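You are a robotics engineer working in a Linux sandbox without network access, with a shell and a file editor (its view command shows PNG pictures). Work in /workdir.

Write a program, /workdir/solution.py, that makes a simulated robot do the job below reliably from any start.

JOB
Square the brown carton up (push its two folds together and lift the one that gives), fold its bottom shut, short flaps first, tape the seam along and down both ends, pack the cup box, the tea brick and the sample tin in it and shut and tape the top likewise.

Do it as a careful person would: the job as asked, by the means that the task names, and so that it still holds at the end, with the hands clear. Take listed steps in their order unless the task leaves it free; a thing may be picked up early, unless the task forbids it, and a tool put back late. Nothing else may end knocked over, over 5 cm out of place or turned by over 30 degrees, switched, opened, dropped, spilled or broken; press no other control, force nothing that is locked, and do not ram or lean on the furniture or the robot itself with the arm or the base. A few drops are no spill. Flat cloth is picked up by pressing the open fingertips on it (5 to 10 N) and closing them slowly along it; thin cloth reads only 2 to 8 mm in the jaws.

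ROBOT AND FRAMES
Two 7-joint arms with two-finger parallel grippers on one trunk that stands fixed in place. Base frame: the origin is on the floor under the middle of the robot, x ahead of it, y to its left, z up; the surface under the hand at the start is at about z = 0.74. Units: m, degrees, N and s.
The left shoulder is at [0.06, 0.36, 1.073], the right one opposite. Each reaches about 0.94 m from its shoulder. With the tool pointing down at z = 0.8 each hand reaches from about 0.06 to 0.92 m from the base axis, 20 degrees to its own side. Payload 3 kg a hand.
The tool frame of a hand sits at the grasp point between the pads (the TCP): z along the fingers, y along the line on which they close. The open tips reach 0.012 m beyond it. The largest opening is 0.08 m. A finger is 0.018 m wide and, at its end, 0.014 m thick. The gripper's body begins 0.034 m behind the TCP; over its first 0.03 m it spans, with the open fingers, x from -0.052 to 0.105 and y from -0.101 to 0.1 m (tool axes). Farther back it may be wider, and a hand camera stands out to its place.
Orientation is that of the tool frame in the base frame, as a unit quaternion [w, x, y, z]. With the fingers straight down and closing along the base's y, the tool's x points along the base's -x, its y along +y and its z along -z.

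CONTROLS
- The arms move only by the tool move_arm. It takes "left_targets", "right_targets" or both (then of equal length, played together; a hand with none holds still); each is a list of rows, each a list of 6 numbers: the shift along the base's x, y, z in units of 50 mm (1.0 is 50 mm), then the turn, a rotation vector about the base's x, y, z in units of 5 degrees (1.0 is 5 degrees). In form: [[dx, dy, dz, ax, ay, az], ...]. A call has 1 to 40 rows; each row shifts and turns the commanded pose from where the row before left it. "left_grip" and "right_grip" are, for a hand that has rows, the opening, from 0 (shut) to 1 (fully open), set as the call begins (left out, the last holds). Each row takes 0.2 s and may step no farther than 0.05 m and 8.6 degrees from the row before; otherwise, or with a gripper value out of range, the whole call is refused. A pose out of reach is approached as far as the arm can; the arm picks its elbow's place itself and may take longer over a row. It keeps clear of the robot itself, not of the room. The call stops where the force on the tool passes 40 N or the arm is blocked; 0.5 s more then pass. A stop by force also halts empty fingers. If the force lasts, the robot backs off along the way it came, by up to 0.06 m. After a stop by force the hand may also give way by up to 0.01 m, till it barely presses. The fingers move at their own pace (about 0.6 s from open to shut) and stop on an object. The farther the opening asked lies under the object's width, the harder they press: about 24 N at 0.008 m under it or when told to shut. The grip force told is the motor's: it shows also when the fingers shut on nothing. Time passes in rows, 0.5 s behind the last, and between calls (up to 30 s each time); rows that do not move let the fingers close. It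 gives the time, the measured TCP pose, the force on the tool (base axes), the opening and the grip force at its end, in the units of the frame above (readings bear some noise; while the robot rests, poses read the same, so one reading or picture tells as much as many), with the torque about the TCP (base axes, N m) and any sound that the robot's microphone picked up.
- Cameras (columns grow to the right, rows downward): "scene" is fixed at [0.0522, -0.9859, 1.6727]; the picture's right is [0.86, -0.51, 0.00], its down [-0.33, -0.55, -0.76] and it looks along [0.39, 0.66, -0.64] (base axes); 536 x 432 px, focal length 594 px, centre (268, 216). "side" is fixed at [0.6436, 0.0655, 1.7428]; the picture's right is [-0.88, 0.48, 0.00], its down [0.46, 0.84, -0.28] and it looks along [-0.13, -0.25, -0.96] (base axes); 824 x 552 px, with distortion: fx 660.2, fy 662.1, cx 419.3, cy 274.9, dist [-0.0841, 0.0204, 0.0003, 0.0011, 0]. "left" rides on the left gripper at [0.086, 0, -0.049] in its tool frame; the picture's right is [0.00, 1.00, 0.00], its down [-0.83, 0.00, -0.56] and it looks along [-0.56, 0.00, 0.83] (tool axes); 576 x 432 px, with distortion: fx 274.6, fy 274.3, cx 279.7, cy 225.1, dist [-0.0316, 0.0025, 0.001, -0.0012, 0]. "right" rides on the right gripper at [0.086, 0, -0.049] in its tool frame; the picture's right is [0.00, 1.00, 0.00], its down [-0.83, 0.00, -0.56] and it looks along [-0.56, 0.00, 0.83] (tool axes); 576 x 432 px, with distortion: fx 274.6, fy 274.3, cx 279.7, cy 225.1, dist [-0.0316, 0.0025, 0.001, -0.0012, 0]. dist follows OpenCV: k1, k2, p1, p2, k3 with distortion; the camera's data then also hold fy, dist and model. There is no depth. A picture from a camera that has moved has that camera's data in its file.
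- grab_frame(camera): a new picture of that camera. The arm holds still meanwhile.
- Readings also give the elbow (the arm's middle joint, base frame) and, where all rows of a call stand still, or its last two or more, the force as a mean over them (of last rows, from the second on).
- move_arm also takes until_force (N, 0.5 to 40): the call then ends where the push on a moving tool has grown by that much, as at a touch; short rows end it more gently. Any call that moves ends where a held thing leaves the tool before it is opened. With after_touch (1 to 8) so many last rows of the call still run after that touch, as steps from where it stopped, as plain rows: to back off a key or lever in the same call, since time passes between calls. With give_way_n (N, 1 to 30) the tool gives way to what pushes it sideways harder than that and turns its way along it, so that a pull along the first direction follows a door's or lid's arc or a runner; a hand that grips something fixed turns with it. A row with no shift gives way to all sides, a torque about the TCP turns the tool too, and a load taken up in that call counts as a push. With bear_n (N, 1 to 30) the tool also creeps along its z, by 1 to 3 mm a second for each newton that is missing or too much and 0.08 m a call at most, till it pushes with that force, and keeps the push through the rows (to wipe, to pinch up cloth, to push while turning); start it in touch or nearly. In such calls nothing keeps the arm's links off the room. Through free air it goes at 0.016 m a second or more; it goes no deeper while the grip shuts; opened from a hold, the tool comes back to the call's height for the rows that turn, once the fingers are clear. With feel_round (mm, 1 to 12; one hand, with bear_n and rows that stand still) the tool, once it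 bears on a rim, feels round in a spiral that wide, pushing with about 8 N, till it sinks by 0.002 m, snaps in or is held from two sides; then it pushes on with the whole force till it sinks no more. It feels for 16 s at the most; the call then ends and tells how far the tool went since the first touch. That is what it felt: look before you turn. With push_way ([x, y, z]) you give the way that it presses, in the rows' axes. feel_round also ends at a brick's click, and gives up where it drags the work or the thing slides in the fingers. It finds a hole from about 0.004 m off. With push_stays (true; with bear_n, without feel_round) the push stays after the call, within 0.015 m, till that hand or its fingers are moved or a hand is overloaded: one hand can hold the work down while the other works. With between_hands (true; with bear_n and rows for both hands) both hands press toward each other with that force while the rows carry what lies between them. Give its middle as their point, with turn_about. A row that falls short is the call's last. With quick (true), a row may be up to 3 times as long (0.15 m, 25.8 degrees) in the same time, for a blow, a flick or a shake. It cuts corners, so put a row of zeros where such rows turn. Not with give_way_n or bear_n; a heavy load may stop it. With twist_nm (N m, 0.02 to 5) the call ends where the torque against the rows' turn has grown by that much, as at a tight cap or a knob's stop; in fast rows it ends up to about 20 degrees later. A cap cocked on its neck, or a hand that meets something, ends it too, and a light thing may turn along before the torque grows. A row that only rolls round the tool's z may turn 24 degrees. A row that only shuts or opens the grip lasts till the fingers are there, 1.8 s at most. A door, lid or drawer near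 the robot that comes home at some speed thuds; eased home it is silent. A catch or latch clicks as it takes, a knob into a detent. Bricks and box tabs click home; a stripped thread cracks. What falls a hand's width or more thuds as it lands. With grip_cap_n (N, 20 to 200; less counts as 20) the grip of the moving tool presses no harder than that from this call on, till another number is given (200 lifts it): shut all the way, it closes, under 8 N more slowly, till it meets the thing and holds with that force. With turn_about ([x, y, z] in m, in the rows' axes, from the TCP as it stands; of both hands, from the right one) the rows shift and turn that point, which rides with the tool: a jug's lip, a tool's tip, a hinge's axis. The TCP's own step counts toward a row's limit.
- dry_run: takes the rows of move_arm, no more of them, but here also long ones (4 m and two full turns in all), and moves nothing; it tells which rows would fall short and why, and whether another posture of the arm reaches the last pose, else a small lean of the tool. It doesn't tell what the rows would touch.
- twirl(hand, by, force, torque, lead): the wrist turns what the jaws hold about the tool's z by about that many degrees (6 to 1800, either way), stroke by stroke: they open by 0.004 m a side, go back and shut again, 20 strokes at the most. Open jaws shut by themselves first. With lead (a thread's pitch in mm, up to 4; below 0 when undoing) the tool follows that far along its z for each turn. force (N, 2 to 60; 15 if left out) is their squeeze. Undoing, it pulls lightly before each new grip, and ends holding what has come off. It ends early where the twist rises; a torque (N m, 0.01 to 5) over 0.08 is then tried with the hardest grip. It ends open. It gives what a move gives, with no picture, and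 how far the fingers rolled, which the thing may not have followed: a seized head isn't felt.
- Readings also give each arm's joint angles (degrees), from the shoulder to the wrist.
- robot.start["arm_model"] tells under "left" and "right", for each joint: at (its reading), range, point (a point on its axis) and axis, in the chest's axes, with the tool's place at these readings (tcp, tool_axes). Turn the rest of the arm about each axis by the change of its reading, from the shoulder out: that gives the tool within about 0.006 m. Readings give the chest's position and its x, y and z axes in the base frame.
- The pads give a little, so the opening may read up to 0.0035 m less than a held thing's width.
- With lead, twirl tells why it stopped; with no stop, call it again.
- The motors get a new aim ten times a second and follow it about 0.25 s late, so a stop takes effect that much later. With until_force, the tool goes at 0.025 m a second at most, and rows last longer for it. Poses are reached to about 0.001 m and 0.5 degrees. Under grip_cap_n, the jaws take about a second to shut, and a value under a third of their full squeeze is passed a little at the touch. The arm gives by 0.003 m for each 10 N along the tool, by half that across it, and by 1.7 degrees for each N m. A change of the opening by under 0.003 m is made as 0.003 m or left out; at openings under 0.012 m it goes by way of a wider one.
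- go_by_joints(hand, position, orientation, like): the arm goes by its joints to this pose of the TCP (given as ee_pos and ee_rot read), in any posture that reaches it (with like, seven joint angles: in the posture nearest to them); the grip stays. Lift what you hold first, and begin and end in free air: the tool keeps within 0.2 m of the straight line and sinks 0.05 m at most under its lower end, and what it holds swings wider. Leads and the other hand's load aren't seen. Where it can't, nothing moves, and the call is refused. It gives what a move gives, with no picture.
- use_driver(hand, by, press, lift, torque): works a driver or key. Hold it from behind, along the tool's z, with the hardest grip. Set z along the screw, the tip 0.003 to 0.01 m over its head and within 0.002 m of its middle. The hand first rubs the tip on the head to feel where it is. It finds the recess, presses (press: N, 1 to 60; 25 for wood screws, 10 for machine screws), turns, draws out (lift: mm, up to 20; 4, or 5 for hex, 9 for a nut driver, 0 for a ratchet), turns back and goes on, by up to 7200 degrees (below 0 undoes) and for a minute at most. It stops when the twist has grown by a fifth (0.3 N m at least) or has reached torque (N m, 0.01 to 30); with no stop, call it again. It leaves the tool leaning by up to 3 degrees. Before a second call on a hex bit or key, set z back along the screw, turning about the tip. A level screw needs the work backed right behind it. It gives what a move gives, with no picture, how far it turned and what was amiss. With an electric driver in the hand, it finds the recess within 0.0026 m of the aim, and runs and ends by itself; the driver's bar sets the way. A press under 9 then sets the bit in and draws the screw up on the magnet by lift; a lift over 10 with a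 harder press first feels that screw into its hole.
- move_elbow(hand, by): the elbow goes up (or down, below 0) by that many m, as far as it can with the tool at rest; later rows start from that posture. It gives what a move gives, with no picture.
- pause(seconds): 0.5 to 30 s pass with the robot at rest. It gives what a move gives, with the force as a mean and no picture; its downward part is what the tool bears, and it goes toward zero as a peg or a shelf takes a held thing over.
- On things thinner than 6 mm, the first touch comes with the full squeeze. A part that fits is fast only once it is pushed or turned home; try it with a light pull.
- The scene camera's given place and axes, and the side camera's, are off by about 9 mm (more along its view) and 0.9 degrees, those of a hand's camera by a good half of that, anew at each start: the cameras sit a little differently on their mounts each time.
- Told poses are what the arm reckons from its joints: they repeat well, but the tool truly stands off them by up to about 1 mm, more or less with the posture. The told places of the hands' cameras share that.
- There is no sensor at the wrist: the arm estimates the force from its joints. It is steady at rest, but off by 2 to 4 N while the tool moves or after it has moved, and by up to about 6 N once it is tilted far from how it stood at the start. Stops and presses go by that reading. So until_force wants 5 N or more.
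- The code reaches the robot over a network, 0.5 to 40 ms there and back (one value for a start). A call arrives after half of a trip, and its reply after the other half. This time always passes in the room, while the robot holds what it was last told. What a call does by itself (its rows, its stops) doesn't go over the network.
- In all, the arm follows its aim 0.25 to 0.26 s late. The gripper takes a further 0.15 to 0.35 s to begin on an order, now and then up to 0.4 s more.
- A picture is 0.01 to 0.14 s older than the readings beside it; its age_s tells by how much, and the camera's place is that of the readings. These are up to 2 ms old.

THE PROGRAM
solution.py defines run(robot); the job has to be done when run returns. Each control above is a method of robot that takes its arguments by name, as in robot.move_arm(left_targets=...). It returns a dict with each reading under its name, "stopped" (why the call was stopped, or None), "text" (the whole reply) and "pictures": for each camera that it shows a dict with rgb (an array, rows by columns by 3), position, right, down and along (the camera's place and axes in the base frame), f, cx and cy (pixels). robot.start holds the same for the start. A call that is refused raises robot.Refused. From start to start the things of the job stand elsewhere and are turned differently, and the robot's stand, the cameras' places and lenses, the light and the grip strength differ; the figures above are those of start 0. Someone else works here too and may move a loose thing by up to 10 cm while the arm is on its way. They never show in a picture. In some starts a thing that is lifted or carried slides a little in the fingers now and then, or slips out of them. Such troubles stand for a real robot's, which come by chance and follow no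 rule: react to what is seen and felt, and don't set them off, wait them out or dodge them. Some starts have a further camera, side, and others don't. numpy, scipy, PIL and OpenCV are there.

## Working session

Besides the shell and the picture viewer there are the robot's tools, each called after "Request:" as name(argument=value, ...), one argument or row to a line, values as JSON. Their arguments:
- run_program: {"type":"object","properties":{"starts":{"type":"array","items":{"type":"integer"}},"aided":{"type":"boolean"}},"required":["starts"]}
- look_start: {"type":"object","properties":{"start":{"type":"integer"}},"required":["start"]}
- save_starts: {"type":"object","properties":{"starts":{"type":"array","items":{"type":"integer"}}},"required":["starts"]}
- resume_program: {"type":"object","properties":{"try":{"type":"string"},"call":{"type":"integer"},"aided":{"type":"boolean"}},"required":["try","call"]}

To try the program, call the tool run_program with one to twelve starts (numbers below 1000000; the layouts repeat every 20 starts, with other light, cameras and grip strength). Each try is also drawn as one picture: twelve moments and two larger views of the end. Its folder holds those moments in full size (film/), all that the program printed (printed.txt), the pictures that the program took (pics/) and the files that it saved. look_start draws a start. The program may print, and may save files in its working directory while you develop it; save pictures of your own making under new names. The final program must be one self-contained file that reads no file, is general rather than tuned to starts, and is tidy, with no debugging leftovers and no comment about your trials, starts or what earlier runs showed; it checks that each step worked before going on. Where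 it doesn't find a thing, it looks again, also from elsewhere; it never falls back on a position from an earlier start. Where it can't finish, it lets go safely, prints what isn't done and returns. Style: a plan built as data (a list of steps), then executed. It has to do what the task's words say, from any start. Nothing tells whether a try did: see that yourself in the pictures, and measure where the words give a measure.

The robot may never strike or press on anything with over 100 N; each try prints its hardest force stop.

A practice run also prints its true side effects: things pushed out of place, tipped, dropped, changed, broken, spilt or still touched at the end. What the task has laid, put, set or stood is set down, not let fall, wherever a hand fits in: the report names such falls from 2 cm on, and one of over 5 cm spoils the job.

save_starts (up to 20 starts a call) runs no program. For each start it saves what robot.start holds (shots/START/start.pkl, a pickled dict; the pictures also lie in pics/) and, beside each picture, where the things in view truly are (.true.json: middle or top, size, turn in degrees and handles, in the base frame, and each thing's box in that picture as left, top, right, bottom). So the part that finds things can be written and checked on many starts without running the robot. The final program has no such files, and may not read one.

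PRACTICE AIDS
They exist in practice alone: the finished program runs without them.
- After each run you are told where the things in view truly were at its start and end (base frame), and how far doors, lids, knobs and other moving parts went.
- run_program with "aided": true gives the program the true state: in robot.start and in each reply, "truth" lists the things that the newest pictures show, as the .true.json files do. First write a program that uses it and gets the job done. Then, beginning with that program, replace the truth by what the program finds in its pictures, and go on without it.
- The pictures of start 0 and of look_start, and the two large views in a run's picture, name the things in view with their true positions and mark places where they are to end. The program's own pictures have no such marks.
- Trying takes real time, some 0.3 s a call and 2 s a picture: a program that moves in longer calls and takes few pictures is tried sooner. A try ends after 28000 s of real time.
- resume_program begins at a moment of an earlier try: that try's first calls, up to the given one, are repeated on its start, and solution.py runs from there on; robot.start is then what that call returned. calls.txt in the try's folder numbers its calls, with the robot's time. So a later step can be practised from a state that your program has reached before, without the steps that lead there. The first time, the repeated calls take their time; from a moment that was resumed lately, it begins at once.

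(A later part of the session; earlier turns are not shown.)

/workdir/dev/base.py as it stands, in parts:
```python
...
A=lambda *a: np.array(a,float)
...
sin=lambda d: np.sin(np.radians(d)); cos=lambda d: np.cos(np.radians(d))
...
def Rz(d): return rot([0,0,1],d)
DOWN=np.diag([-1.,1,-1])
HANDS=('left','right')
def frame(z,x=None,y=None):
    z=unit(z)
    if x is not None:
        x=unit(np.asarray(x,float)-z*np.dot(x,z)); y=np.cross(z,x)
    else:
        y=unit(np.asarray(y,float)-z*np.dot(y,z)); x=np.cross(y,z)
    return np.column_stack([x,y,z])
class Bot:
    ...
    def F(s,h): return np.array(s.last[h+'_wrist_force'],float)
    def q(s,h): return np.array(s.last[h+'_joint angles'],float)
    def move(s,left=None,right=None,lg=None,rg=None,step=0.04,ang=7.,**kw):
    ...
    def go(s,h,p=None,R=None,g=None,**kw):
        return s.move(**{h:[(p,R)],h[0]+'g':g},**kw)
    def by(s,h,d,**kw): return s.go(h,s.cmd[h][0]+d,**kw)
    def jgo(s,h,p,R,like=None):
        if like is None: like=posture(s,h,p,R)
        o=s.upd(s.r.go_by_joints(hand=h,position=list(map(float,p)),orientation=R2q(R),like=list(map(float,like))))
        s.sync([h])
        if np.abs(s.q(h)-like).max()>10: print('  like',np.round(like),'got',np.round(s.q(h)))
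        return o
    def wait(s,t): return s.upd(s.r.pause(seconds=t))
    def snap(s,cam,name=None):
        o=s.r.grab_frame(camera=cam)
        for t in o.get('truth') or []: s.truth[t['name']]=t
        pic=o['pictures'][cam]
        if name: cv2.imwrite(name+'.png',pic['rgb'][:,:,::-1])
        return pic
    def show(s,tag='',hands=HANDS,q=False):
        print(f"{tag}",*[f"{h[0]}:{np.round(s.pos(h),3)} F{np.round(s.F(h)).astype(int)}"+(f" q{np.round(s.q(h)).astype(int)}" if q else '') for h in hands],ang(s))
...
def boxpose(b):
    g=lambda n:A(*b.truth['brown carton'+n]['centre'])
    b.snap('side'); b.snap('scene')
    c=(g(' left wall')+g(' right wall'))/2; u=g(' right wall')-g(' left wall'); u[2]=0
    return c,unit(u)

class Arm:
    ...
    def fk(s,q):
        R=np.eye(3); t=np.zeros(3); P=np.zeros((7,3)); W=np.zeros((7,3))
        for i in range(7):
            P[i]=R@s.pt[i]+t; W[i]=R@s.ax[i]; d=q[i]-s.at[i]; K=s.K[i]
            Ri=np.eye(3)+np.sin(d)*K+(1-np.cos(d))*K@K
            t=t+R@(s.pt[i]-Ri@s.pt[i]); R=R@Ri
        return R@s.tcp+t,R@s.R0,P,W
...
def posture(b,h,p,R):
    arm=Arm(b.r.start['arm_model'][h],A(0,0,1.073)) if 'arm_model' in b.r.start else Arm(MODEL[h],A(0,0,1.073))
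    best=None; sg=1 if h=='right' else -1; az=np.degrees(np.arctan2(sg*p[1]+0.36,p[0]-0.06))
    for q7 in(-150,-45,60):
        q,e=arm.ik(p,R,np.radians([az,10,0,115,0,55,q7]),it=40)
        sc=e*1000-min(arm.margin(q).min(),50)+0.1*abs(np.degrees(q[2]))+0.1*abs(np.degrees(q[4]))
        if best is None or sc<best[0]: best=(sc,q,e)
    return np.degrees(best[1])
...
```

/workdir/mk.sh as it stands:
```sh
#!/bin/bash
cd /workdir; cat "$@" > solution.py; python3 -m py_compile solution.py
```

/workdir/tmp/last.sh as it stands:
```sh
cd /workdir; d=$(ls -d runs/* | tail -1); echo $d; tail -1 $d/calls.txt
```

View /workdir/tmp/t.png

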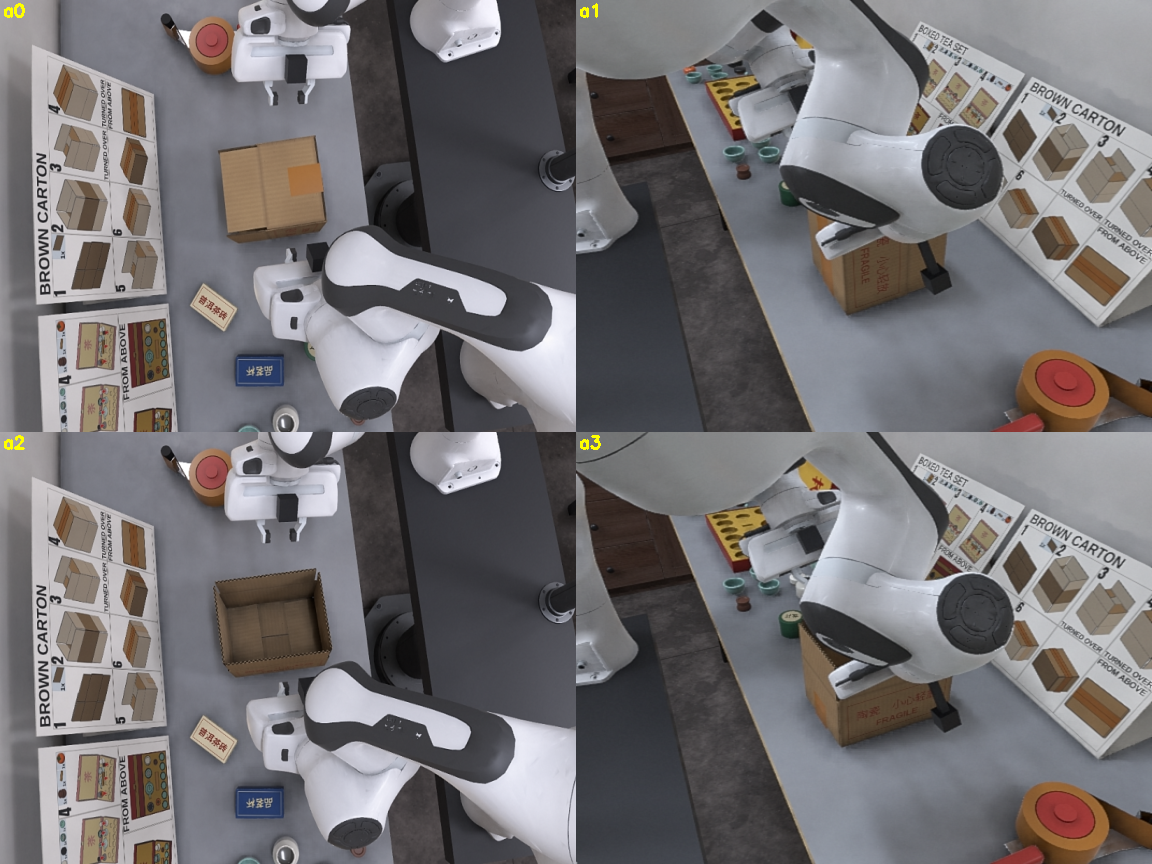

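```bash
cd /workdir; cat >> dev/prim.py <<'E'
def splay(b,c,w,zp):
    C=A(c[0],c[1],zp)
    def pose(sg,a,h,de=65):
        n=w*sg; return C+n*(0.072+a)+Z*h,frame(-(n*cos(de)+Z*sin(de)),x=n)
    def both(*k,**kw): return b.move(left=[pose(1,*j) for j in k],right=[pose(-1,*j) for j in k],**kw)
    for h,sg in(('left',1),('right',-1)): b.jgo(h,*pose(sg,0.03,0.18))
    both((-0.026,0.11),lg=0.4,rg=0.4); both((-0.026,0.053),step=0.02); b.show('in')
    both((0.02,0.053),step=0.01); b.show('o1')
    both((0.04,0.042),(0.05,0.025),step=0.01); b.show('o2')
    both((0.05,0.008),step=0.01); b.show('o3'); b.wait(6)
    both((0.05,0.09),(0.08,0.18)); b.show('off')
def pick(b,name,turn,grip=0.005):
    t=b.truth[name]; c=A(*t['centre']); c[2]=t['foot_top_z'][1]+grip
    yw=(t['yaw']-turn+90)%180-90+turn if name!='sample tin' else turn
    R=Rz(yw)@DOWN
    b.jgo('left',c+Z*0.2,R); b.go('left',c+Z*0.03,g=1); b.go('left',c,step=0.015); b.go('left',g=0); b.wait(0.5)
    b.by('left',Z*0.03,step=0.01); b.by('left',Z*0.18); print(name,b.last['left_grip_width'],b.F('left'),tr(b,name))
    return b.last['left_grip_width']
def tr(b,name):
    t=b.truth[name]; return t['centre'],t['yaw'],t['tilt']
E
cat > dev/e18.py <<'E'
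def run(robot):
    b=Bot(robot); c,u=boxpose(b)
    if u[0]<0: u=-u
    w=np.cross(Z,u); yw=np.degrees(np.arctan2(u[1],u[0]))
    splay(b,c,w,0.853)
    b.jgo('right',A(0.4,-0.3,1.1),frame(-Z,x=-Y)); b.jgo('left',A(0.4,0.45,1.15),frame(-Z,x=Y))
    c,u=boxpose(b)
    if u[0]<0: u=-u
    w=np.cross(Z,u); yw=np.degrees(np.arctan2(u[1],u[0])); P=lambda a,z: A(c[0],c[1],z)+u*a
    def drop(name,wd):
        b.go('left',g=(wd+0.008)/0.08); b.wait(0.7); print(b.last.get('heard'),tr(b,name))
    wd=pick(b,'sample tin',150); R=Rz(yw+180)@DOWN
    b.go('left',P(-0.027,1.0),R); b.go('left',P(-0.027,0.87)); b.go('left',P(-0.046,0.86),step=0.01); b.show('mid',hands=['left']); b.go('left',P(-0.046,0.82),step=0.01); b.show('low',hands=['left']); print(tr(b,'sample tin')); b.snap('side','a0')
    drop('sample tin',wd); b.go('left',P(-0.04,1.05))
    wd=pick(b,'cup box',0); R=Rz(yw)@DOWN
    b.go('left',P(0.034,1.0),R); b.go('left',P(0.034,0.87)); b.go('left',P(0.034,0.82),step=0.01); b.show('low',hands=['left']); print(tr(b,'cup box'))
    drop('cup box',wd); b.go('left',P(0.034,1.05))
    wd=pick(b,'tea brick',0)
    b.go('left',P(0,1.0),Rz(yw+40)@DOWN); b.go('left',P(0,0.865)); b.go('left',None,Rz(yw+90)@DOWN,ang=4); b.show('tw',hands=['left'])
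    b.go('left',P(0,0.824),step=0.01); b.show('low',hands=['left']); print(tr(b,'tea brick')); b.snap('side','a1')
    drop('tea brick',wd); b.go('left',P(0,1.05)); b.jgo('left',A(0.4,0.35,1.15),frame(-Z,x=Y)); b.snap('side','a2'); b.snap('scene','a3'); b.show('end')
E
./mk.sh dev/base.py dev/prim.py dev/e18.py
```

```text
(no output)
```

Request:
resume_program(
  try="030_start15",
  call=201,
  aided=true,
)

```text
start 15: the program ran to its end; ended at 411 s after 61 calls; force stops 0; side effects: sample tin was let fall 3 cm into its place; picture: runs/031_start15/film.png
truly, at the start (base frame, m): brown carton middle [0.5, 0.002, 0.742], turned -93.0 degrees; cup box middle [0.567, 0.316, 0.762], turned -6.0 degrees; brown carton inside top [0.451, 0.004, 0.813], turned -93.0 degrees; tea brick middle [0.655, 0.188, 0.753], turned 141.0 degrees; sample tin middle [0.442, 0.283, 0.762], turned 162.0 degrees; small caddy middle [0.523, 0.415, 0.765], turned 90.0 degrees; clay lid rest middle [0.37, 0.425, 0.753], turned 90.0 degrees; celadon cup middle [0.445, 0.47, 0.755], turned 90.0 degrees; celadon strainer middle [0.605, 0.445, 0.752], turned 90.0 degrees; brown carton back bottom flap middle [0.401, -0.133, 0.751], turned to 0.0 degrees (shut 90.0, open 0.0); caddy stopper middle [0.523, 0.49, 0.751], turned 90.0 degrees; brown carton front bottom flap middle [0.409, 0.007, 0.742], turned to 0.0 degrees (shut 90.0, open 0.0); brown carton left bottom flap middle [0.415, 0.037, 0.748], turned to 0.0 degrees (shut 90.0, open 0.0); brown carton back wall middle [0.492, -0.138, 0.751], turned to 178.0 degrees (shut 90.0, open 0.0); brown carton right bottom flap middle [0.403, -0.163, 0.744], turned to -0.0 degrees (shut 90.0, open 0.0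); brown carton left wall middle [0.502, 0.032, 0.748], turned to 2.0 degrees (shut 90.0, open 0.0)
truly, at the end (base frame, m): brown carton middle [0.51, -0.087, 0.797], turned -177.0 degrees; cup box middle [0.539, -0.016, 0.769], turned 3.0 degrees; brown carton inside top [0.506, -0.015, 0.748], turned -177.0 degrees; tea brick middle [0.652, 0.188, 0.753], turned 141.0 degrees; sample tin middle [0.459, -0.02, 0.769], turned -165.0 degrees; brown carton front top flap middle [0.511, -0.116, 0.873], turned to -55.8 degrees (shut 90.0, open 0.0); brown carton right top flap middle [0.4, -0.021, 0.885], turned to -1.5 degrees (shut 90.0, open 0.0); red tape gun middle [0.574, -0.357, 0.769], turned -1.0 degrees; brown carton back top flap middle [0.494, 0.09, 0.864], turned to -72.3 degrees (shut 90.0, open 0.0); clay lid rest middle [0.37, 0.425, 0.753], turned 90.0 degrees; brown carton right wall middle [0.401, -0.02, 0.797], turned to 87.3 degrees (shut 90.0, open 0.0); small caddy middle [0.523, 0.415, 0.765], turned 90.0 degrees; brown carton left top flap middle [0.605, -0.01, 0.885], turned to -1.5 degrees (shut 90.0, open 0.0); celadon cup middle [0.445, 0.47, 0.755], turned 90.0 degrees; celadon cup middle [0.37, 0.51, 0.755], turned 90.0 degrees; caddy stopper middle [0.523, 0.49, 0.751], turned 90.0 degrees
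truly, parts that move: brown carton back bottom flap turns from 90 (shut) to 0 (open) degrees: 0 at the start, 0 to 90.1 on the way, 90 at the end; brown carton front bottom flap turns from 90 (shut) to 0 (open) degrees: 0 at the start, 0 to 90.4 on the way, 90.1 at the end; brown carton left bottom flap turns from 90 (shut) to 0 (open) degrees: 0 at the start, 0 to 90.5 on the way, 89.8 at the end; brown carton back wall turns from 90 (shut) to 0 (open) degrees: 178 at the start, 92.7 to 178 on the way, 92.7 at the end; brown carton right bottom flap turns from 90 (shut) to 0 (open) degrees: -0 at the start, -0 to 90.9 on the way, 89.8 at the end; brown carton left wall turns from 90 (shut) to 0 (open) degrees: 2 at the start, 2 to 87.3 on the way, 87.3 at the end; brown carton left top flap turns from 90 (shut) to 0 (open) degrees: -0 at the start, -3 to 1.4 on the way, -1.5 at the end; brown carton back top flap turns from 90 (shut) to 0 (open) degrees: 1 at the start, -129.7 to 1 on the way, -72.3 at the end
6] F[-1 -2  1] r:[ 0.502 -0.048  0.907] F[0 1 1] bbf=90 fbf=90.3 lbf=90 ltf=1.3 rbf=90 rw=87.3 | c[0.506, -0.074, 0.797] y-179.0 t90
o1 l:[0.501 0.087 0.907] F[-1 -9  2] r:[ 0.501 -0.091  0.907] F[-1  8  3] bbf=90 btf=-28 fbf=90.3 ftf=-29.8 lbf=90 ltf=1.3 rbf=90 rw=87.3 | c[0.505, -0.073, 0.797] y-179.0 t90
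o2 l:[0.501 0.119 0.88 ] F[-1 -4  5] r:[ 0.502 -0.123  0.88 ] F[-2  4  6] bbf=90 btf=-78.9 fbf=90.3 ftf=-78.7 lbf=90 ltf=1.3 rbf=90 rw=87.3 | c[0.505, -0.073, 0.797] y-179.0 t90
o3 l:[0.501 0.12  0.863] F[-1 -1  5] r:[ 0.502 -0.124  0.863] F[-2  1  6] bbf=90 btf=-96.9 fbf=90.3 ftf=-96.7 lbf=90 ltf=1.3 rbf=90 rw=87.3 | c[0.505, -0.073, 0.797] y-179.0 t90
off l:[0.501 0.15  1.032] F[-1  0  0] r:[ 0.503 -0.154  1.034] F[-1  0  0] bbf=90 btf=-56.5 fbf=90.3 ftf=-56.3 lbf=90 ltf=1.3 rbf=90 rw=87.3 | c[0.505, -0.073, 0.797] y-180.0 t90
sample tin 0.0526 [ 0.  -0.7  0.2] ([0.441, 0.283, 0.972], 162.0, 0)
mid l:[ 0.456 -0.001  0.861] F[ 0 -1  0] bbf=90 btf=-56.5 fbf=90.3 ftf=-56.3 lbf=90 ltf=1.3 rbf=90 rw=87.3 | c[0.505, -0.073, 0.797] y-180.0 t90
low l:[ 0.456 -0.003  0.826] F[-1  0 12] bbf=90 btf=-74.8 fbf=90.3 ftf=-73 lbf=90 ltf=1.3 rbf=90 rw=87.3 | c[0.505, -0.073, 0.797] y-180.0 t90
([0.457, -0.003, 0.799], -168.0, 1)
  OFF left 0.010 1 [  35.   22.    7.  130.   -6.   28. -132.]
None ([0.457, -0.005, 0.769], -168.0, 0)
  OFF left 0.010 1 [  31.    0.   11.  123.    0.   57. -138.]
cup box 0.0526 [-0.1 -1.7 -1. ] ([0.567, 0.316, 0.971], -6.0, 0)
low l:[ 0.537 -0.003  0.826] F[-3  0 12] bbf=90 btf=-73 fbf=90.3 ftf=-74.6 lbf=89.9 ltf=1.3 rbf=89.9 rw=87.3 | c[0.505, -0.073, 0.797] y-180.0 t90
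([0.537, -0.003, 0.799], 0.0, 0)
  OFF left 0.010 0 [ 27.  30.  11. 116.  -9.  34.  43.]
None ([0.537, -0.004, 0.769], 0.0, 0)
  OFF left 0.010 0 [ 24.  10.  14. 111.  -2.  59.  39.]
  STOP stopped in row 5 (left hand): the held thing left the tool; the commanded pose is now the measured one
tea brick 0.0413 [-1.1 -0.9  0.7] ([0.652, 0.188, 0.753], 141.0, 0)
tw l:[ 0.502 -0.001  0.865] F[0 0 1] bbf=90 btf=-72.3 fbf=90.1 ftf=-55.8 lbf=89.8 ltf=-2 rbf=89.8 rw=87.3 | c[0.511, -0.089, 0.797] y-176.0 t90
low l:[ 0.502 -0.001  0.825] F[ 0 -3  4] bbf=90 btf=-72.3 fbf=90.1 ftf=-55.8 lbf=89.8 ltf=-3 rbf=89.8 rtf=-2.3 rw=87.3 | c[0.511, -0.087, 0.797] y-177.0 t90
([0.652, 0.188, 0.753], 141.0, 0)
None ([0.652, 0.188, 0.753], 141.0, 0)
end l:[0.4   0.35  1.151] F[-1 -2  1] r:[ 0.4 -0.3  1.1] F[0 0 0] btf=-72.3 ftf=-55.8 ltf=-1.5 rtf=-1.5 rw=87.3 | c[0.51, -0.087, 0.797] y-177.0 t90
```

```bash
cd /workdir
bash tmp/last.sh; cat >> dev/prim.py <<'E'
def top_short(b,c,u,zp):
    C=A(c[0],c[1],zp)
    def pose(sg,a,h,de):
        n=u*sg; R=frame(-(n*cos(de)+Z*sin(de)),x=n)
        return C+n*(0.102-a)+Z*h,R
    def both(*w,**kw): return b.move(left=[pose(1,*k) for k in w],right=[pose(-1,*k) for k in w],**kw)
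    b.jgo('left',*pose(1,-0.04,0.2,61)); b.jgo('right',*pose(-1,-0.04,0.2,61)); b.show('up',q=True)
    both((-0.03,0.11,61),lg=0.4,rg=0.4); both((-0.03,0.058,61)); b.show('s0',q=True)
    both((-0.01,0.058,61),(0.005,0.056,61),(0.018,0.046,61),(0.022,0.032,61),step=0.008); b.show('s1')
    both((0.02,0.018,61),step=0.008); b.show('s2')
    both((0.016,0.006,61),step=0.004); b.show('s2')
    both((0.009,-0.004,61),step=0.004); b.show('s3',q=True); b.snap('scene','t0')
    b.wait(12); both((0.01,0.04,61)); b.show('s4'); both((-0.03,0.15,61))
def top_long(b,c,w,zp):
    C=A(c[0],c[1],zp)
    def pose(sg,a,h,de):
        n=w*sg; R=frame(-(n*cos(de)+Z*sin(de)),x=n)
        return C+n*(0.072-a)+Z*h,R
    def both(a,h,de,**kw): return b.move(left=[pose(1,a,h,de)],right=[pose(-1,a,h,de)],**kw)
    b.jgo('right',A(0.4,-0.3,1.1),DOWN); b.jgo('left',*pose(1,-0.12,0.2,30)); b.jgo('right',*pose(-1,-0.12,0.2,30))
    both(-0.1,0.1,25,lg=0.4,rg=0.4); both(-0.095,0.012,25); b.snap('side'); b.show('pre',q=True)
    for f,de in ((-60,25),(-45,25),(-30,28),(-15,35),(0,40),(15,45),(30,45),(45,45),(60,45),(75,45),(85,45),(90,45)):
        r=0.045-0.003*max(f,0)/90; off=0.017
        if both(r*sin(f)-off*cos(f),r*cos(f)+off*sin(f),de,step=0.008)['stopped']: break
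        b.show('%d'%f)
    b.wait(10)
    both(0.02,0.07,45,step=0.01); b.show('off'); both(-0.05,0.2,45)
E
cat > dev/e19.py <<'E'
def run(robot):
    b=Bot(robot); c,u=boxpose(b)
    if u[0]<0: u=-u
    w=np.cross(Z,u); yw=np.degrees(np.arctan2(u[1],u[0])); P=lambda a,z: A(c[0],c[1],z)+u*a
    p=A(0.652,0.188,0.777); b.jgo('left',p+Z*0.2,frame(-Z,x=Y)); b.go('left',p+Z*0.02,g=0.3); b.go('left',p,step=0.005); b.by('left',A(-0.06,0.09,0),step=0.01); b.by('left',Z*0.2); b.snap('left'); b.snap('side')
    def drop(name,wd):
        b.go('left',g=(wd+0.008)/0.08); b.wait(0.7); print(b.last.get('heard'),tr(b,name))
    wd=pick(b,'tea brick',0)
    b.go('left',P(0,1.0),Rz(yw+40)@DOWN); b.go('left',P(0,0.865)); b.go('left',None,Rz(yw+90)@DOWN,ang=4); b.show('tw',hands=['left'])
    b.go('left',P(0,0.824),step=0.01); b.show('low',hands=['left']); print(tr(b,'tea brick')); b.snap('side','a1')
    drop('tea brick',wd); b.go('left',P(0,1.05)); b.jgo('left',A(0.4,0.35,1.15),frame(-Z,x=Y)); b.snap('side','a2'); b.show('end')
    c,u=boxpose(b)
    if u[0]<0: u=-u
    w=np.cross(Z,u)
    top_short(b,c,u,0.849); top_long(b,c,w,0.853); b.snap('side','a3')
E
./mk.sh dev/base.py dev/prim.py dev/e19.py
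```

```text
runs/031_start15
262 411.4 s grab_frame
```

Request:
resume_program(
  try="031_start15",
  call=262,
  aided=true,
)

```text
start 15: the program crashed; ended at 412 s after 2 calls; force stops 0; side effects: tea brick is still touched; sample tin was let fall 3 cm into its place; picture: runs/032_start15/film.png
truly, at the start (base frame, m): brown carton middle [0.5, 0.002, 0.742], turned -93.0 degrees; cup box middle [0.567, 0.316, 0.762], turned -6.0 degrees; brown carton inside top [0.451, 0.004, 0.813], turned -93.0 degrees; tea brick middle [0.655, 0.188, 0.753], turned 141.0 degrees; sample tin middle [0.442, 0.283, 0.762], turned 162.0 degrees; small caddy middle [0.523, 0.415, 0.765], turned 90.0 degrees; clay lid rest middle [0.37, 0.425, 0.753], turned 90.0 degrees; celadon cup middle [0.445, 0.47, 0.755], turned 90.0 degrees; celadon strainer middle [0.605, 0.445, 0.752], turned 90.0 degrees; brown carton back bottom flap middle [0.401, -0.133, 0.751], turned to 0.0 degrees (shut 90.0, open 0.0); caddy stopper middle [0.523, 0.49, 0.751], turned 90.0 degrees; brown carton front bottom flap middle [0.409, 0.007, 0.742], turned to 0.0 degrees (shut 90.0, open 0.0); brown carton left bottom flap middle [0.415, 0.037, 0.748], turned to 0.0 degrees (shut 90.0, open 0.0); brown carton back wall middle [0.492, -0.138, 0.751], turned to 178.0 degrees (shut 90.0, open 0.0); brown carton right bottom flap middle [0.403, -0.163, 0.744], turned to -0.0 degrees (shut 90.0, open 0.0); brown carton left wall middle [0.502, 0.032, 0.748], turned to 2.0 degrees (shut 90.0, open 0.0)
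truly, at the end (base frame, m): brown carton middle [0.508, -0.086, 0.797], turned -179.0 degrees; cup box middle [0.539, -0.016, 0.769], turned 1.0 degrees; brown carton inside top [0.506, -0.014, 0.748], turned -179.0 degrees; tea brick middle [0.4, 0.35, 1.13], turned 90.0 degrees; sample tin middle [0.459, -0.018, 0.769], turned -167.0 degrees; brown carton front top flap middle [0.508, -0.116, 0.873], turned to -55.8 degrees (shut 90.0, open 0.0); brown carton right top flap middle [0.4, -0.017, 0.885], turned to -1.5 degrees (shut 90.0, open 0.0); red tape gun middle [0.574, -0.357, 0.769], turned -1.0 degrees; brown carton back top flap middle [0.498, 0.091, 0.864], turned to -72.3 degrees (shut 90.0, open 0.0); clay lid rest middle [0.37, 0.425, 0.753], turned 90.0 degrees; small caddy middle [0.523, 0.415, 0.765], turned 90.0 degrees; brown carton left top flap middle [0.606, -0.012, 0.885], turned to -1.4 degrees (shut 90.0, open 0.0); brown carton right wall middle [0.401, -0.016, 0.797], turned to 87.3 degrees (shut 90.0, open 0.0); celadon cup middle [0.445, 0.47, 0.755], turned 90.0 degrees; celadon cup middle [0.37, 0.51, 0.755], turned 90.0 degrees; caddy stopper middle [0.523, 0.49, 0.751], turned 90.0 degrees
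truly, parts that move: brown carton back bottom flap turns from 90 (shut) to 0 (open) degrees: 0 at the start, 0 to 90 on the way, 90 at the end; brown carton front bottom flap turns from 90 (shut) to 0 (open) degrees: 0 at the start, 0 to 90.3 on the way, 90.1 at the end; brown carton left bottom flap turns from 90 (shut) to 0 (open) degrees: 0 at the start, 0 to 90 on the way, 89.8 at the end; brown carton back wall turns from 90 (shut) to 0 (open) degrees: 178 at the start, 92.7 to 178 on the way, 92.7 at the end; brown carton right bottom flap turns from 90 (shut) to 0 (open) degrees: -0 at the start, -0 to 90 on the way, 89.8 at the end; brown carton left wall turns from 90 (shut) to 0 (open) degrees: 2 at the start, 2 to 87.3 on the way, 87.3 at the end; brown carton back top flap turns from 90 (shut) to 0 (open) degrees: 0.9 at the start, -129.7 to 0.9 on the way, -72.3 at the end; brown carton front top flap turns from 90 (shut) to 0 (open) degrees: 0.2 at the start, -97.1 to 0.2 on the way, -55.8 at the end
Traceback (most recent call last):
  File "solution.py", line 253, in run
    b=Bot(robot); c,u=boxpose(b)
                      ~~~~~~~^^^
  File "solution.py", line 101, in boxpose
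    c=(g(' left wall')+g(' right wall'))/2; u=g(' right wall')-g(' left wall'); u[2]=0
       ~^^^^^^^^^^^^^^
  File "solution.py", line 99, in <lambda>
    g=lambda n:A(*b.truth['brown carton'+n]['centre'])
                  ~~~~~~~^^^^^^^^^^^^^^^^^^
KeyError: 'brown carton left wall'
```

```bash
cd /workdir; python3 - <<'E'
s=open('dev/base.py').read()
s=s.replace("""    c=(g(' left wall')+g(' right wall'))/2; u=g(' right wall')-g(' left wall'); u[2]=0
""","""    if 'brown carton left wall' not in b.truth or 'brown carton right wall' not in b.truth:
        t=b.truth['brown carton inside']; return A(*t['top'])-A(0.003,0,0),A(cos(t['yaw']),sin(t['yaw']),0)
    c=(g(' left wall')+g(' right wall'))/2; u=g(' right wall')-g(' left wall'); u[2]=0
""")
open('dev/base.py','w').write(s)
s=open('dev/e19.py').read()
i=s.index("    p=A(0.652"); j=s.index("    def drop")
s=s[:i]+s[j:]
s=s.replace("wd=pick(b,'tea brick',0)","wd=b.last['left_grip_width']; print(wd); b.snap('left')")
open('dev/e19.py','w').write(s)
E
./mk.sh dev/base.py dev/prim.py dev/e19.py
```

```text
(no output)
```

Request:
resume_program(
  try="031_start15",
  call=262,
  aided=true,
)

```text
start 15: the program crashed; ended at 434 s after 16 calls; force stops 0; side effects: sample tin was let fall 3 cm into its place; picture: runs/033_start15/film.png
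truly, at the start (base frame, m): brown carton middle [0.5, 0.002, 0.742], turned -93.0 degrees; cup box middle [0.567, 0.316, 0.762], turned -6.0 degrees; brown carton inside top [0.451, 0.004, 0.813], turned -93.0 degrees; tea brick middle [0.655, 0.188, 0.753], turned 141.0 degrees; sample tin middle [0.442, 0.283, 0.762], turned 162.0 degrees; small caddy middle [0.523, 0.415, 0.765], turned 90.0 degrees; clay lid rest middle [0.37, 0.425, 0.753], turned 90.0 degrees; celadon cup middle [0.445, 0.47, 0.755], turned 90.0 degrees; celadon strainer middle [0.605, 0.445, 0.752], turned 90.0 degrees; brown carton back bottom flap middle [0.401, -0.133, 0.751], turned to 0.0 degrees (shut 90.0, open 0.0); caddy stopper middle [0.523, 0.49, 0.751], turned 90.0 degrees; brown carton front bottom flap middle [0.409, 0.007, 0.742], turned to 0.0 degrees (shut 90.0, open 0.0); brown carton left bottom flap middle [0.415, 0.037, 0.748], turned to 0.0 degrees (shut 90.0, open 0.0); brown carton back wall middle [0.492, -0.138, 0.751], turned to 178.0 degrees (shut 90.0, open 0.0); brown carton right bottom flap middle [0.403, -0.163, 0.744], turned to -0.0 degrees (shut 90.0, open 0.0); brown carton left wall middle [0.502, 0.032, 0.748], turned to 2.0 degrees (shut 90.0, open 0.0)
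truly, at the end (base frame, m): brown carton middle [0.507, -0.086, 0.797], turned -179.0 degrees; cup box middle [0.538, -0.016, 0.769], turned 1.0 degrees; tea brick middle [0.502, -0.016, 0.804], turned -90.0 degrees; sample tin middle [0.458, -0.018, 0.769], turned -167.0 degrees; brown carton front top flap middle [0.507, -0.116, 0.873], turned to -55.8 degrees (shut 90.0, open 0.0); brown carton right top flap middle [0.399, -0.016, 0.885], turned to -1.4 degrees (shut 90.0, open 0.0); red tape gun middle [0.574, -0.357, 0.769], turned -1.0 degrees; brown carton back top flap middle [0.497, 0.091, 0.864], turned to -72.3 degrees (shut 90.0, open 0.0); clay lid rest middle [0.37, 0.425, 0.753], turned 90.0 degrees; brown carton left top flap middle [0.605, -0.012, 0.885], turned to -1.4 degrees (shut 90.0, open 0.0); small caddy middle [0.523, 0.415, 0.765], turned 90.0 degrees; brown carton right wall middle [0.4, -0.016, 0.797], turned to 87.3 degrees (shut 90.0, open 0.0); celadon cup middle [0.445, 0.47, 0.755], turned 90.0 degrees; celadon cup middle [0.37, 0.51, 0.755], turned 90.0 degrees; caddy stopper middle [0.523, 0.49, 0.751], turned 90.0 degrees; celadon cup middle [0.445, 0.55, 0.755], turned 90.0 degrees
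truly, parts that move: brown carton back bottom flap turns from 90 (shut) to 0 (open) degrees: 0 at the start, 0 to 90 on the way, 90 at the end; brown carton front bottom flap turns from 90 (shut) to 0 (open) degrees: 0 at the start, 0 to 90.1 on the way, 90.1 at the end; brown carton left bottom flap turns from 90 (shut) to 0 (open) degrees: 0 at the start, 0 to 89.8 on the way, 89.7 at the end; brown carton back wall turns from 90 (shut) to 0 (open) degrees: 178 at the start, 92.7 to 178 on the way, 92.7 at the end; brown carton right bottom flap turns from 90 (shut) to 0 (open) degrees: -0 at the start, -0 to 89.8 on the way, 89.7 at the end; brown carton left wall turns from 90 (shut) to 0 (open) degrees: 2 at the start, 2 to 87.3 on the way, 87.3 at the end; brown carton front top flap turns from 90 (shut) to 0 (open) degrees: -55.8 at the start, -55.8 to -55.8 on the way, -55.8 at the end; brown carton right top flap turns from 90 (shut) to 0 (open) degrees: -1.5 at the start, -2.3 to -1.4 on the way, -1.4 at the end
0.0519
tw l:[ 0.502 -0.015  0.865] F[ 0  0 -1] bbf=90 btf=-72.3 fbf=90.1 ftf=-55.8 lbf=89.8 ltf=-1.5 rbf=89.8 rtf=-1.5 rw=87.3 | c[0.508, -0.086, 0.797] y-179.0 t90
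low l:[ 0.503 -0.015  0.825] F[ 0 -2  1] bbf=90 btf=-72.3 fbf=90.1 ftf=-55.8 lbf=89.7 ltf=-3.1 rbf=89.8 rtf=-1.5 rw=87.3 | c[0.508, -0.086, 0.797] y-179.0 t90
([0.503, -0.016, 0.804], -90.0, 1)
None ([0.503, -0.016, 0.804], -90.0, 0)
end l:[0.4  0.35 1.15] F[-1 -1  1] r:[ 0.4 -0.3  1.1] F[1 0 0] btf=-72.3 ftf=-55.8 ltf=-1.4 rtf=-1.4 rw=87.3 | c[0.507, -0.086, 0.797] y-179.0 t90
Traceback (most recent call last):
  File "solution.py", line 267, in run
    top_short(b,c,u,0.849); top_long(b,c,w,0.853); b.snap('side','a3')
    ~~~~~~~~~^^^^^^^^^^^^^
  File "solution.py", line 233, in top_short
    b.jgo('left',*pose(1,-0.04,0.2,61)); b.jgo('right',*pose(-1,-0.04,0.2,61)); b.show('up',q=True)
    ~~~~~^^^^^^^^^^^^^^^^^^^^^^^^^^^^^^
  File "solution.py", line 69, in jgo
    o=s.upd(s.r.go_by_joints(hand=h,position=list(map(float,p)),orientation=R2q(R),like=list(map(float,like))))
            ~~~~~~~~~~~~~~~~^^^^^^^^^^^^^^^^^^^^^^^^^^^^^^^^^^^^^^^^^^^^^^^^^^^^^^^^^^^^^^^^^^^^^^^^^^^^^^^^^^
Refused: it found no way there; nothing moved
```

```bash
cd /workdir; bash tmp/last.sh; tail -3 runs/033*/calls.txt; cat > tmp/k4.py <<'E'
for f in('base','kin','col'): exec(open(f'/workdir/dev/{f}.py').read())
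class B: pass
b=B(); b.r=B(); b.r.start={}
for f in('base',): exec(open(f'/workdir/dev/{f}.py').read())
def pose(C,sg,a,h,de):
    n=X*sg; R=frame(-(n*cos(de)+Z*sin(de)),x=n)
    return C+n*(0.102-a)+Z*h,R
for C in (A(0.503,-0.014,0.849),A(0.44,-0.1,0.849)):
  for h in HANDS:
    for sg in(1,-1):
        for hh in(0.2,0.05):
            p,R=pose(C,sg,-0.04,hh,61); q=posture(b,h,p,R); print(h,sg,hh,q.round(),np.linalg.norm(ARM[h].fk(np.radians(q))[0]-p).round(4))
E
python3 tmp/k4.py
```

```text
runs/033_start15
277 433.8 s grab_frame
275 433.6 s grab_frame
276 433.7 s grab_frame
277 433.8 s grab_frame
left 1 0.2 [  24.   63.   16.   23.    2.  120. -145.] 0.0079
left 1 0.05 [  24.   58.    8.   52.    7.   96. -151.] 0.0
left -1 0.2 [ 44. -16.  12. 145. -33.  39.  80.] 0.0
left -1 0.05 [ 55.   4.  -3. 146. -64.  25. 110.] 0.0
right 1 0.2 [  23.   53.    8.   39.    8.  114. -149.] 0.0
right 1 0.05 [  21.   54.    9.   60.    6.   92. -153.] 0.0
right -1 0.2 [ 41. -21.  13. 149. -31.  37.  76.] 0.0
right -1 0.05 [ 49.   1.   0. 150. -67.  24. 110.] 0.0
left 1 0.2 [  30.   57.   16.   33.    6.  113. -137.] 0.0
left 1 0.05 [  32.   56.    7.   57.   11.   91. -144.] 0.0
left -1 0.2 [ 56.  -8.  13. 134. -35.  48.  92.] 0.0
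left -1 0.05 [ 78.  10. -12. 137. -52.  32. 111.] 0.0
right 1 0.2 [  17.   25.    7.   86.    8.   96. -157.] 0.0
right 1 0.05 [  15.   34.    9.   95.    6.   79. -159.] 0.0
right -1 0.2 [ 42. -45.  14. 167. -20.  41.  67.] 0.0
right -1 0.05 [ 23. -17.  25. 169. -64.  16. 109.] 0.0
```

```bash
cd /workdir; python3 - <<'E'
s=open('dev/prim.py').read()
i=s.index("    b.jgo('left',*pose(1,-0.04,0.2,61))"); j=s.index("def top_long")
s=s[:i]+"""    d=78
    b.jgo('left',*pose(1,-0.03,0.17,d)); b.jgo('right',*pose(-1,-0.03,0.17,d)); b.show('up',q=True)
    both((-0.028,0.11,d),lg=0.4,rg=0.4); both((-0.028,0.056,d)); b.show('s0',q=True)
    both((0.0,0.056,d),(0.018,0.052,d),(0.03,0.038,d),step=0.008); b.show('s1')
    both((0.034,0.016,d),step=0.008); b.show('s2')
    both((0.03,0.0,d),step=0.006); b.show('s2')
    both((0.026,-0.011,d),step=0.004); b.show('s3',q=True); b.snap('scene','t0')
    both((0.024,-0.014,d),step=0.004); b.show('s3')
    b.wait(12); both((0.025,0.04,d)); b.show('s4'); both((-0.01,0.17,d))
"""+s[j:]
s=s.replace("b.jgo('right',A(0.4,-0.3,1.1),DOWN); b.jgo('left',*pose(1,-0.12,0.2,30))","b.go('right',A(0.4,-0.25,1.1)); b.jgo('left',*pose(1,-0.12,0.2,30))")
open('dev/prim.py','w').write(s)
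E
cat > dev/e20.py <<'E'
def run(robot):
    b=Bot(robot); c,u=boxpose(b)
    if u[0]<0: u=-u
    w=np.cross(Z,u)
    top_short(b,c,u,0.849); top_long(b,c,w,0.853); b.snap('side','a3')
E
./mk.sh dev/base.py dev/prim.py dev/e20.py
```

```text
(no output)
```

Request:
resume_program(
  try="033_start15",
  call=277,
  aided=true,
)

```text
start 15: the program ran to its end; ended at 501 s after 37 calls; force stops 0; side effects: sample tin was let fall 3 cm into its place; picture: runs/034_start15/film.png
truly, at the start (base frame, m): brown carton middle [0.5, 0.002, 0.742], turned -93.0 degrees; cup box middle [0.567, 0.316, 0.762], turned -6.0 degrees; brown carton inside top [0.451, 0.004, 0.813], turned -93.0 degrees; tea brick middle [0.655, 0.188, 0.753], turned 141.0 degrees; sample tin middle [0.442, 0.283, 0.762], turned 162.0 degrees; small caddy middle [0.523, 0.415, 0.765], turned 90.0 degrees; clay lid rest middle [0.37, 0.425, 0.753], turned 90.0 degrees; celadon cup middle [0.445, 0.47, 0.755], turned 90.0 degrees; celadon strainer middle [0.605, 0.445, 0.752], turned 90.0 degrees; brown carton back bottom flap middle [0.401, -0.133, 0.751], turned to 0.0 degrees (shut 90.0, open 0.0); caddy stopper middle [0.523, 0.49, 0.751], turned 90.0 degrees; brown carton front bottom flap middle [0.409, 0.007, 0.742], turned to 0.0 degrees (shut 90.0, open 0.0); brown carton left bottom flap middle [0.415, 0.037, 0.748], turned to 0.0 degrees (shut 90.0, open 0.0); brown carton back wall middle [0.492, -0.138, 0.751], turned to 178.0 degrees (shut 90.0, open 0.0); brown carton right bottom flap middle [0.403, -0.163, 0.744], turned to -0.0 degrees (shut 90.0, open 0.0); brown carton left wall middle [0.502, 0.032, 0.748], turned to 2.0 degrees (shut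 90.0, open 0.0)
truly, at the end (base frame, m): brown carton middle [0.508, -0.083, 0.797], turned -179.0 degrees; cup box middle [0.54, -0.012, 0.769], turned 1.0 degrees; tea brick middle [0.505, -0.012, 0.804], turned -89.0 degrees; sample tin middle [0.46, -0.015, 0.769], turned -167.0 degrees; brown carton back top flap middle [0.501, 0.04, 0.883], turned to 34.3 degrees (shut 90.0, open 0.0); brown carton front top flap middle [0.508, -0.057, 0.878], turned to 45.7 degrees (shut 90.0, open 0.0); brown carton right top flap middle [0.438, -0.011, 0.85], turned to 88.0 degrees (shut 90.0, open 0.0); brown carton left top flap middle [0.571, -0.012, 0.85], turned to 88.4 degrees (shut 90.0, open 0.0); brown carton back wall middle [0.5, 0.061, 0.797], turned to 92.4 degrees (shut 90.0, open 0.0); brown carton right wall middle [0.402, -0.013, 0.797], turned to 87.6 degrees (shut 90.0, open 0.0); brown carton left wall middle [0.606, -0.01, 0.797], turned to 87.6 degrees (shut 90.0, open 0.0); brown carton front bottom flap middle [0.508, -0.047, 0.742], turned to 90.0 degrees (shut 90.0, open 0.0); brown carton left bottom flap middle [0.571, -0.012, 0.745], turned to 89.7 degrees (shut 90.0, open 0.0); red tape gun middle [0.574, -0.357, 0.769], turned -1.0 degrees; leaflet middle [0.858, -0.058, 0.873], turned -89.0 degrees; small caddy middle [0.523, 0.415, 0.765], turned 90.0 degrees
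truly, parts that move: brown carton back bottom flap turns from 90 (shut) to 0 (open) degrees: 0 at the start, 0 to 90 on the way, 90 at the end; brown carton front bottom flap turns from 90 (shut) to 0 (open) degrees: 0 at the start, 0 to 90.1 on the way, 90 at the end; brown carton left bottom flap turns from 90 (shut) to 0 (open) degrees: 0 at the start, 0 to 89.8 on the way, 89.7 at the end; brown carton back wall turns from 90 (shut) to 0 (open) degrees: 178 at the start, 92.4 to 178 on the way, 92.4 at the end; brown carton right bottom flap turns from 90 (shut) to 0 (open) degrees: -0 at the start, -0 to 89.8 on the way, 89.7 at the end; brown carton left wall turns from 90 (shut) to 0 (open) degrees: 2 at the start, 2 to 87.6 on the way, 87.6 at the end; brown carton front top flap turns from 90 (shut) to 0 (open) degrees: -55.8 at the start, -55.8 to 85.7 on the way, 45.7 at the end; brown carton right top flap turns from 90 (shut) to 0 (open) degrees: -1.5 at the start, -1.5 to 143.7 on the way, 88 at the end
9.7 rtf=86.9 rw=87.3 | c[0.506, -0.086, 0.797] y179.0 t90
-60 l:[0.5   0.106 0.861] F[-4  2  3] r:[ 0.505 -0.133  0.861] F[ 1 -2  1] bbf=90 btf=-73.5 fbf=90 ftf=-47.3 lbf=89.7 ltf=86.8 rbf=89.7 rtf=86.8 rw=87.3 | c[0.512, -0.104, 0.797] y-179.0 t90
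-45 l:[0.5   0.102 0.872] F[-5  1  1] r:[ 0.506 -0.129  0.873] F[ 1 -1  1] bbf=90 btf=-53.9 fbf=90 ftf=-42.6 lbf=89.7 ltf=86.8 rbf=89.7 rtf=86.8 rw=87.3 | c[0.512, -0.089, 0.797] y-179.0 t90
-30 l:[0.501 0.096 0.884] F[-4  1  0] r:[ 0.506 -0.124  0.883] F[ 1 -2 -1] bbf=90 btf=-34.9 fbf=90 ftf=-31.4 lbf=89.7 ltf=86.8 rbf=89.7 rtf=86.8 rw=87.3 | c[0.511, -0.086, 0.797] y-179.0 t90
-15 l:[0.501 0.087 0.892] F[-3  2  0] r:[ 0.506 -0.114  0.892] F[ 0 -2  1] bbf=90 btf=-13 fbf=90 ftf=-20.2 lbf=89.7 ltf=86.7 rbf=89.7 rtf=86.7 rw=87.3 | c[0.509, -0.083, 0.797] y-179.0 t90
0 l:[0.501 0.076 0.899] F[-3  1  2] r:[ 0.505 -0.103  0.899] F[ 1 -2  2] bbf=90 btf=1.9 fbf=90 ftf=-4.7 lbf=89.7 ltf=86.7 rbf=89.7 rtf=86.7 rw=87.3 | c[0.509, -0.082, 0.797] y-179.0 t90
15 l:[0.502 0.064 0.901] F[-4  2  1] r:[ 0.505 -0.092  0.9  ] F[ 0 -4  0] bbf=90 btf=14.3 fbf=90 ftf=12 lbf=89.7 ltf=87 rbf=89.7 rtf=87.1 rw=87.5 | c[0.509, -0.085, 0.797] y-179.0 t90
30 l:[0.501 0.051 0.9  ] F[-3  2  1] r:[ 0.505 -0.079  0.9  ] F[-1 -3  2] bbf=90 btf=29.8 fbf=90 ftf=25.4 lbf=89.7 ltf=87.7 rbf=89.7 rtf=87.9 rw=87.6 | c[0.508, -0.084, 0.797] y-179.0 t90
45 l:[0.502 0.04  0.897] F[-3  2  3] r:[ 0.505 -0.068  0.896] F[ 0 -4  3] bbf=90 btf=42.7 fbf=90 ftf=38.2 lbf=89.7 ltf=88.2 rbf=89.7 rtf=88.3 rw=87.6 | c[0.508, -0.083, 0.797] y-179.0 t90
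60 l:[0.502 0.031 0.89 ] F[-3  4  5] r:[ 0.505 -0.06   0.891] F[-1 -7  5] bbf=90 btf=57.6 fbf=90 ftf=51.5 lbf=89.7 ltf=88.6 rbf=89.7 rtf=88.7 rw=87.6 | c[0.508, -0.083, 0.797] y-179.0 t90
75 l:[0.502 0.023 0.882] F[-2  2  6] r:[ 0.505 -0.052  0.883] F[ 1 -5  8] bbf=90 btf=73.1 fbf=90 ftf=68.9 lbf=89.7 ltf=89.1 rbf=89.7 rtf=89.2 rw=87.6 | c[0.508, -0.083, 0.797] y-179.0 t90
85 l:[0.502 0.019 0.876] F[-2  1  8] r:[ 0.505 -0.046  0.876] F[ 0 -4  8] bbf=90 btf=82 fbf=90 ftf=80.9 lbf=89.7 ltf=89.4 rbf=89.7 rtf=89.4 rw=87.6 | c[0.508, -0.083, 0.797] y-179.0 t90
90 l:[0.502 0.017 0.873] F[-3  1  7] r:[ 0.504 -0.045  0.873] F[-1 -3  8] bbf=90 btf=86.8 fbf=90 ftf=85.5 lbf=89.7 ltf=89.5 rbf=89.7 rtf=89.6 rw=87.6 | c[0.508, -0.083, 0.797] y-179.0 t90
off l:[0.501 0.039 0.922] F[-2 -1  1] r:[ 0.505 -0.066  0.923] F[0 0 2] bbf=90 btf=34.3 fbf=90 ftf=45.7 lbf=89.7 ltf=88.4 rbf=89.7 rtf=88 rw=87.6 | c[0.508, -0.083, 0.797] y-179.0 t90
```

```bash
cd /workdir; bash tmp/last.sh; cut -c1-260 runs/034*/printed.txt | sed 's/bbf=[0-9.]* //; s/fbf=[0-9.]* //; s/lbf=[0-9.]* //; s/rbf=[0-9.]* //' | head -11
```

```text
runs/034_start15
314 501.2 s grab_frame
up l:[ 0.635 -0.012  1.02 ] F[ 0 -1 -1] q[  25   34    8   75    2   81 -147] r:[ 0.371 -0.016  1.02 ] F[-1  0  0] q[ 40 -14  10 144 -10  42  56] btf=-72.3 ftf=-55.8 ltf=-1.4 rtf=-1.5 rw=87.3 | c[0.508, -0.086, 0.797] y-179.0 
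s0 l:[ 0.633 -0.012  0.905] F[ 0 -1  1] q[  26   40    6   84    3   67 -148] r:[ 0.373 -0.016  0.904] F[0 0 1] q[ 36   1  11 149 -23  24  67] btf=-72.3 ftf=-55.8 ltf=-1.4 rtf=-1.5 rw=87.3 | c[0.508, -0.086, 0.797] y-179.0 t90
s1 l:[ 0.576 -0.012  0.889] F[ 3 -2  3] r:[ 0.43  -0.015  0.887] F[-6  2  3] btf=-72.3 ftf=-55.8 ltf=56.9 rtf=55.4 rw=87.3 | c[0.508, -0.086, 0.797] y-180.0 t90
s2 l:[ 0.571 -0.013  0.869] F[-3 -3  7] r:[ 0.436 -0.015  0.868] F[1 4 7] btf=-72.3 ftf=-55.8 ltf=82.5 rtf=82.3 rw=87.3 | c[0.509, -0.086, 0.797] y-180.0 t90
s2 l:[ 0.574 -0.014  0.852] F[-2 -2  5] r:[ 0.433 -0.015  0.852] F[2 2 5] btf=-72.3 ftf=-55.8 ltf=115.9 rtf=119.8 rw=87.3 | c[0.508, -0.086, 0.797] y-180.0 t90
s3 l:[ 0.579 -0.013  0.842] F[-1 -2  6] q[  27   38    8   98    2   54 -146] r:[ 0.429 -0.015  0.84 ] F[ 1 -1  6] q[ 40  16   2 141 -31  16  70] btf=-72.3 ftf=-55.8 ltf=138.7 rtf=143.5 rw=87.3 | c[0.508, -0.086, 0.797] y-180.0 
s3 l:[ 0.58  -0.013  0.839] F[-3 -2  8] r:[ 0.428 -0.015  0.84 ] F[ 5 -2 10] btf=-72.3 ftf=-55.8 ltf=143.6 rtf=143.7 rw=87.3 | c[0.508, -0.086, 0.797] y-180.0 t90
s4 l:[ 0.58  -0.012  0.889] F[ 0 -1  0] r:[ 0.426 -0.016  0.888] F[ 0  0 -1] btf=-72.2 ftf=-55.8 ltf=87 rtf=87.1 rw=87.3 | c[0.506, -0.086, 0.797] y179.0 t90
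pre l:[0.5   0.154 0.865] F[-3  0  2] q[  12   19   -5  138   88   65 -154] r:[ 0.507 -0.18   0.865] F[0 0 3] q[   8   20   -5  137   82   68 -154] btf=-72.2 ftf=-55.8 ltf=86.9 rtf=86.9 rw=87.3 | c[0.506, -0.086, 0.797] y179.0 t
-60 l:[0.5   0.106 0.861] F[-4  2  3] r:[ 0.505 -0.133  0.861] F[ 1 -2  1] btf=-73.5 ftf=-47.3 ltf=86.8 rtf=86.8 rw=87.3 | c[0.512, -0.104, 0.797] y-179.0 t90
-45 l:[0.5   0.102 0.872] F[-5  1  1] r:[ 0.506 -0.129  0.873] F[ 1 -1  1] btf=-53.9 ftf=-42.6 ltf=86.8 rtf=86.8 rw=87.3 | c[0.512, -0.089, 0.797] y-179.0 t90
```

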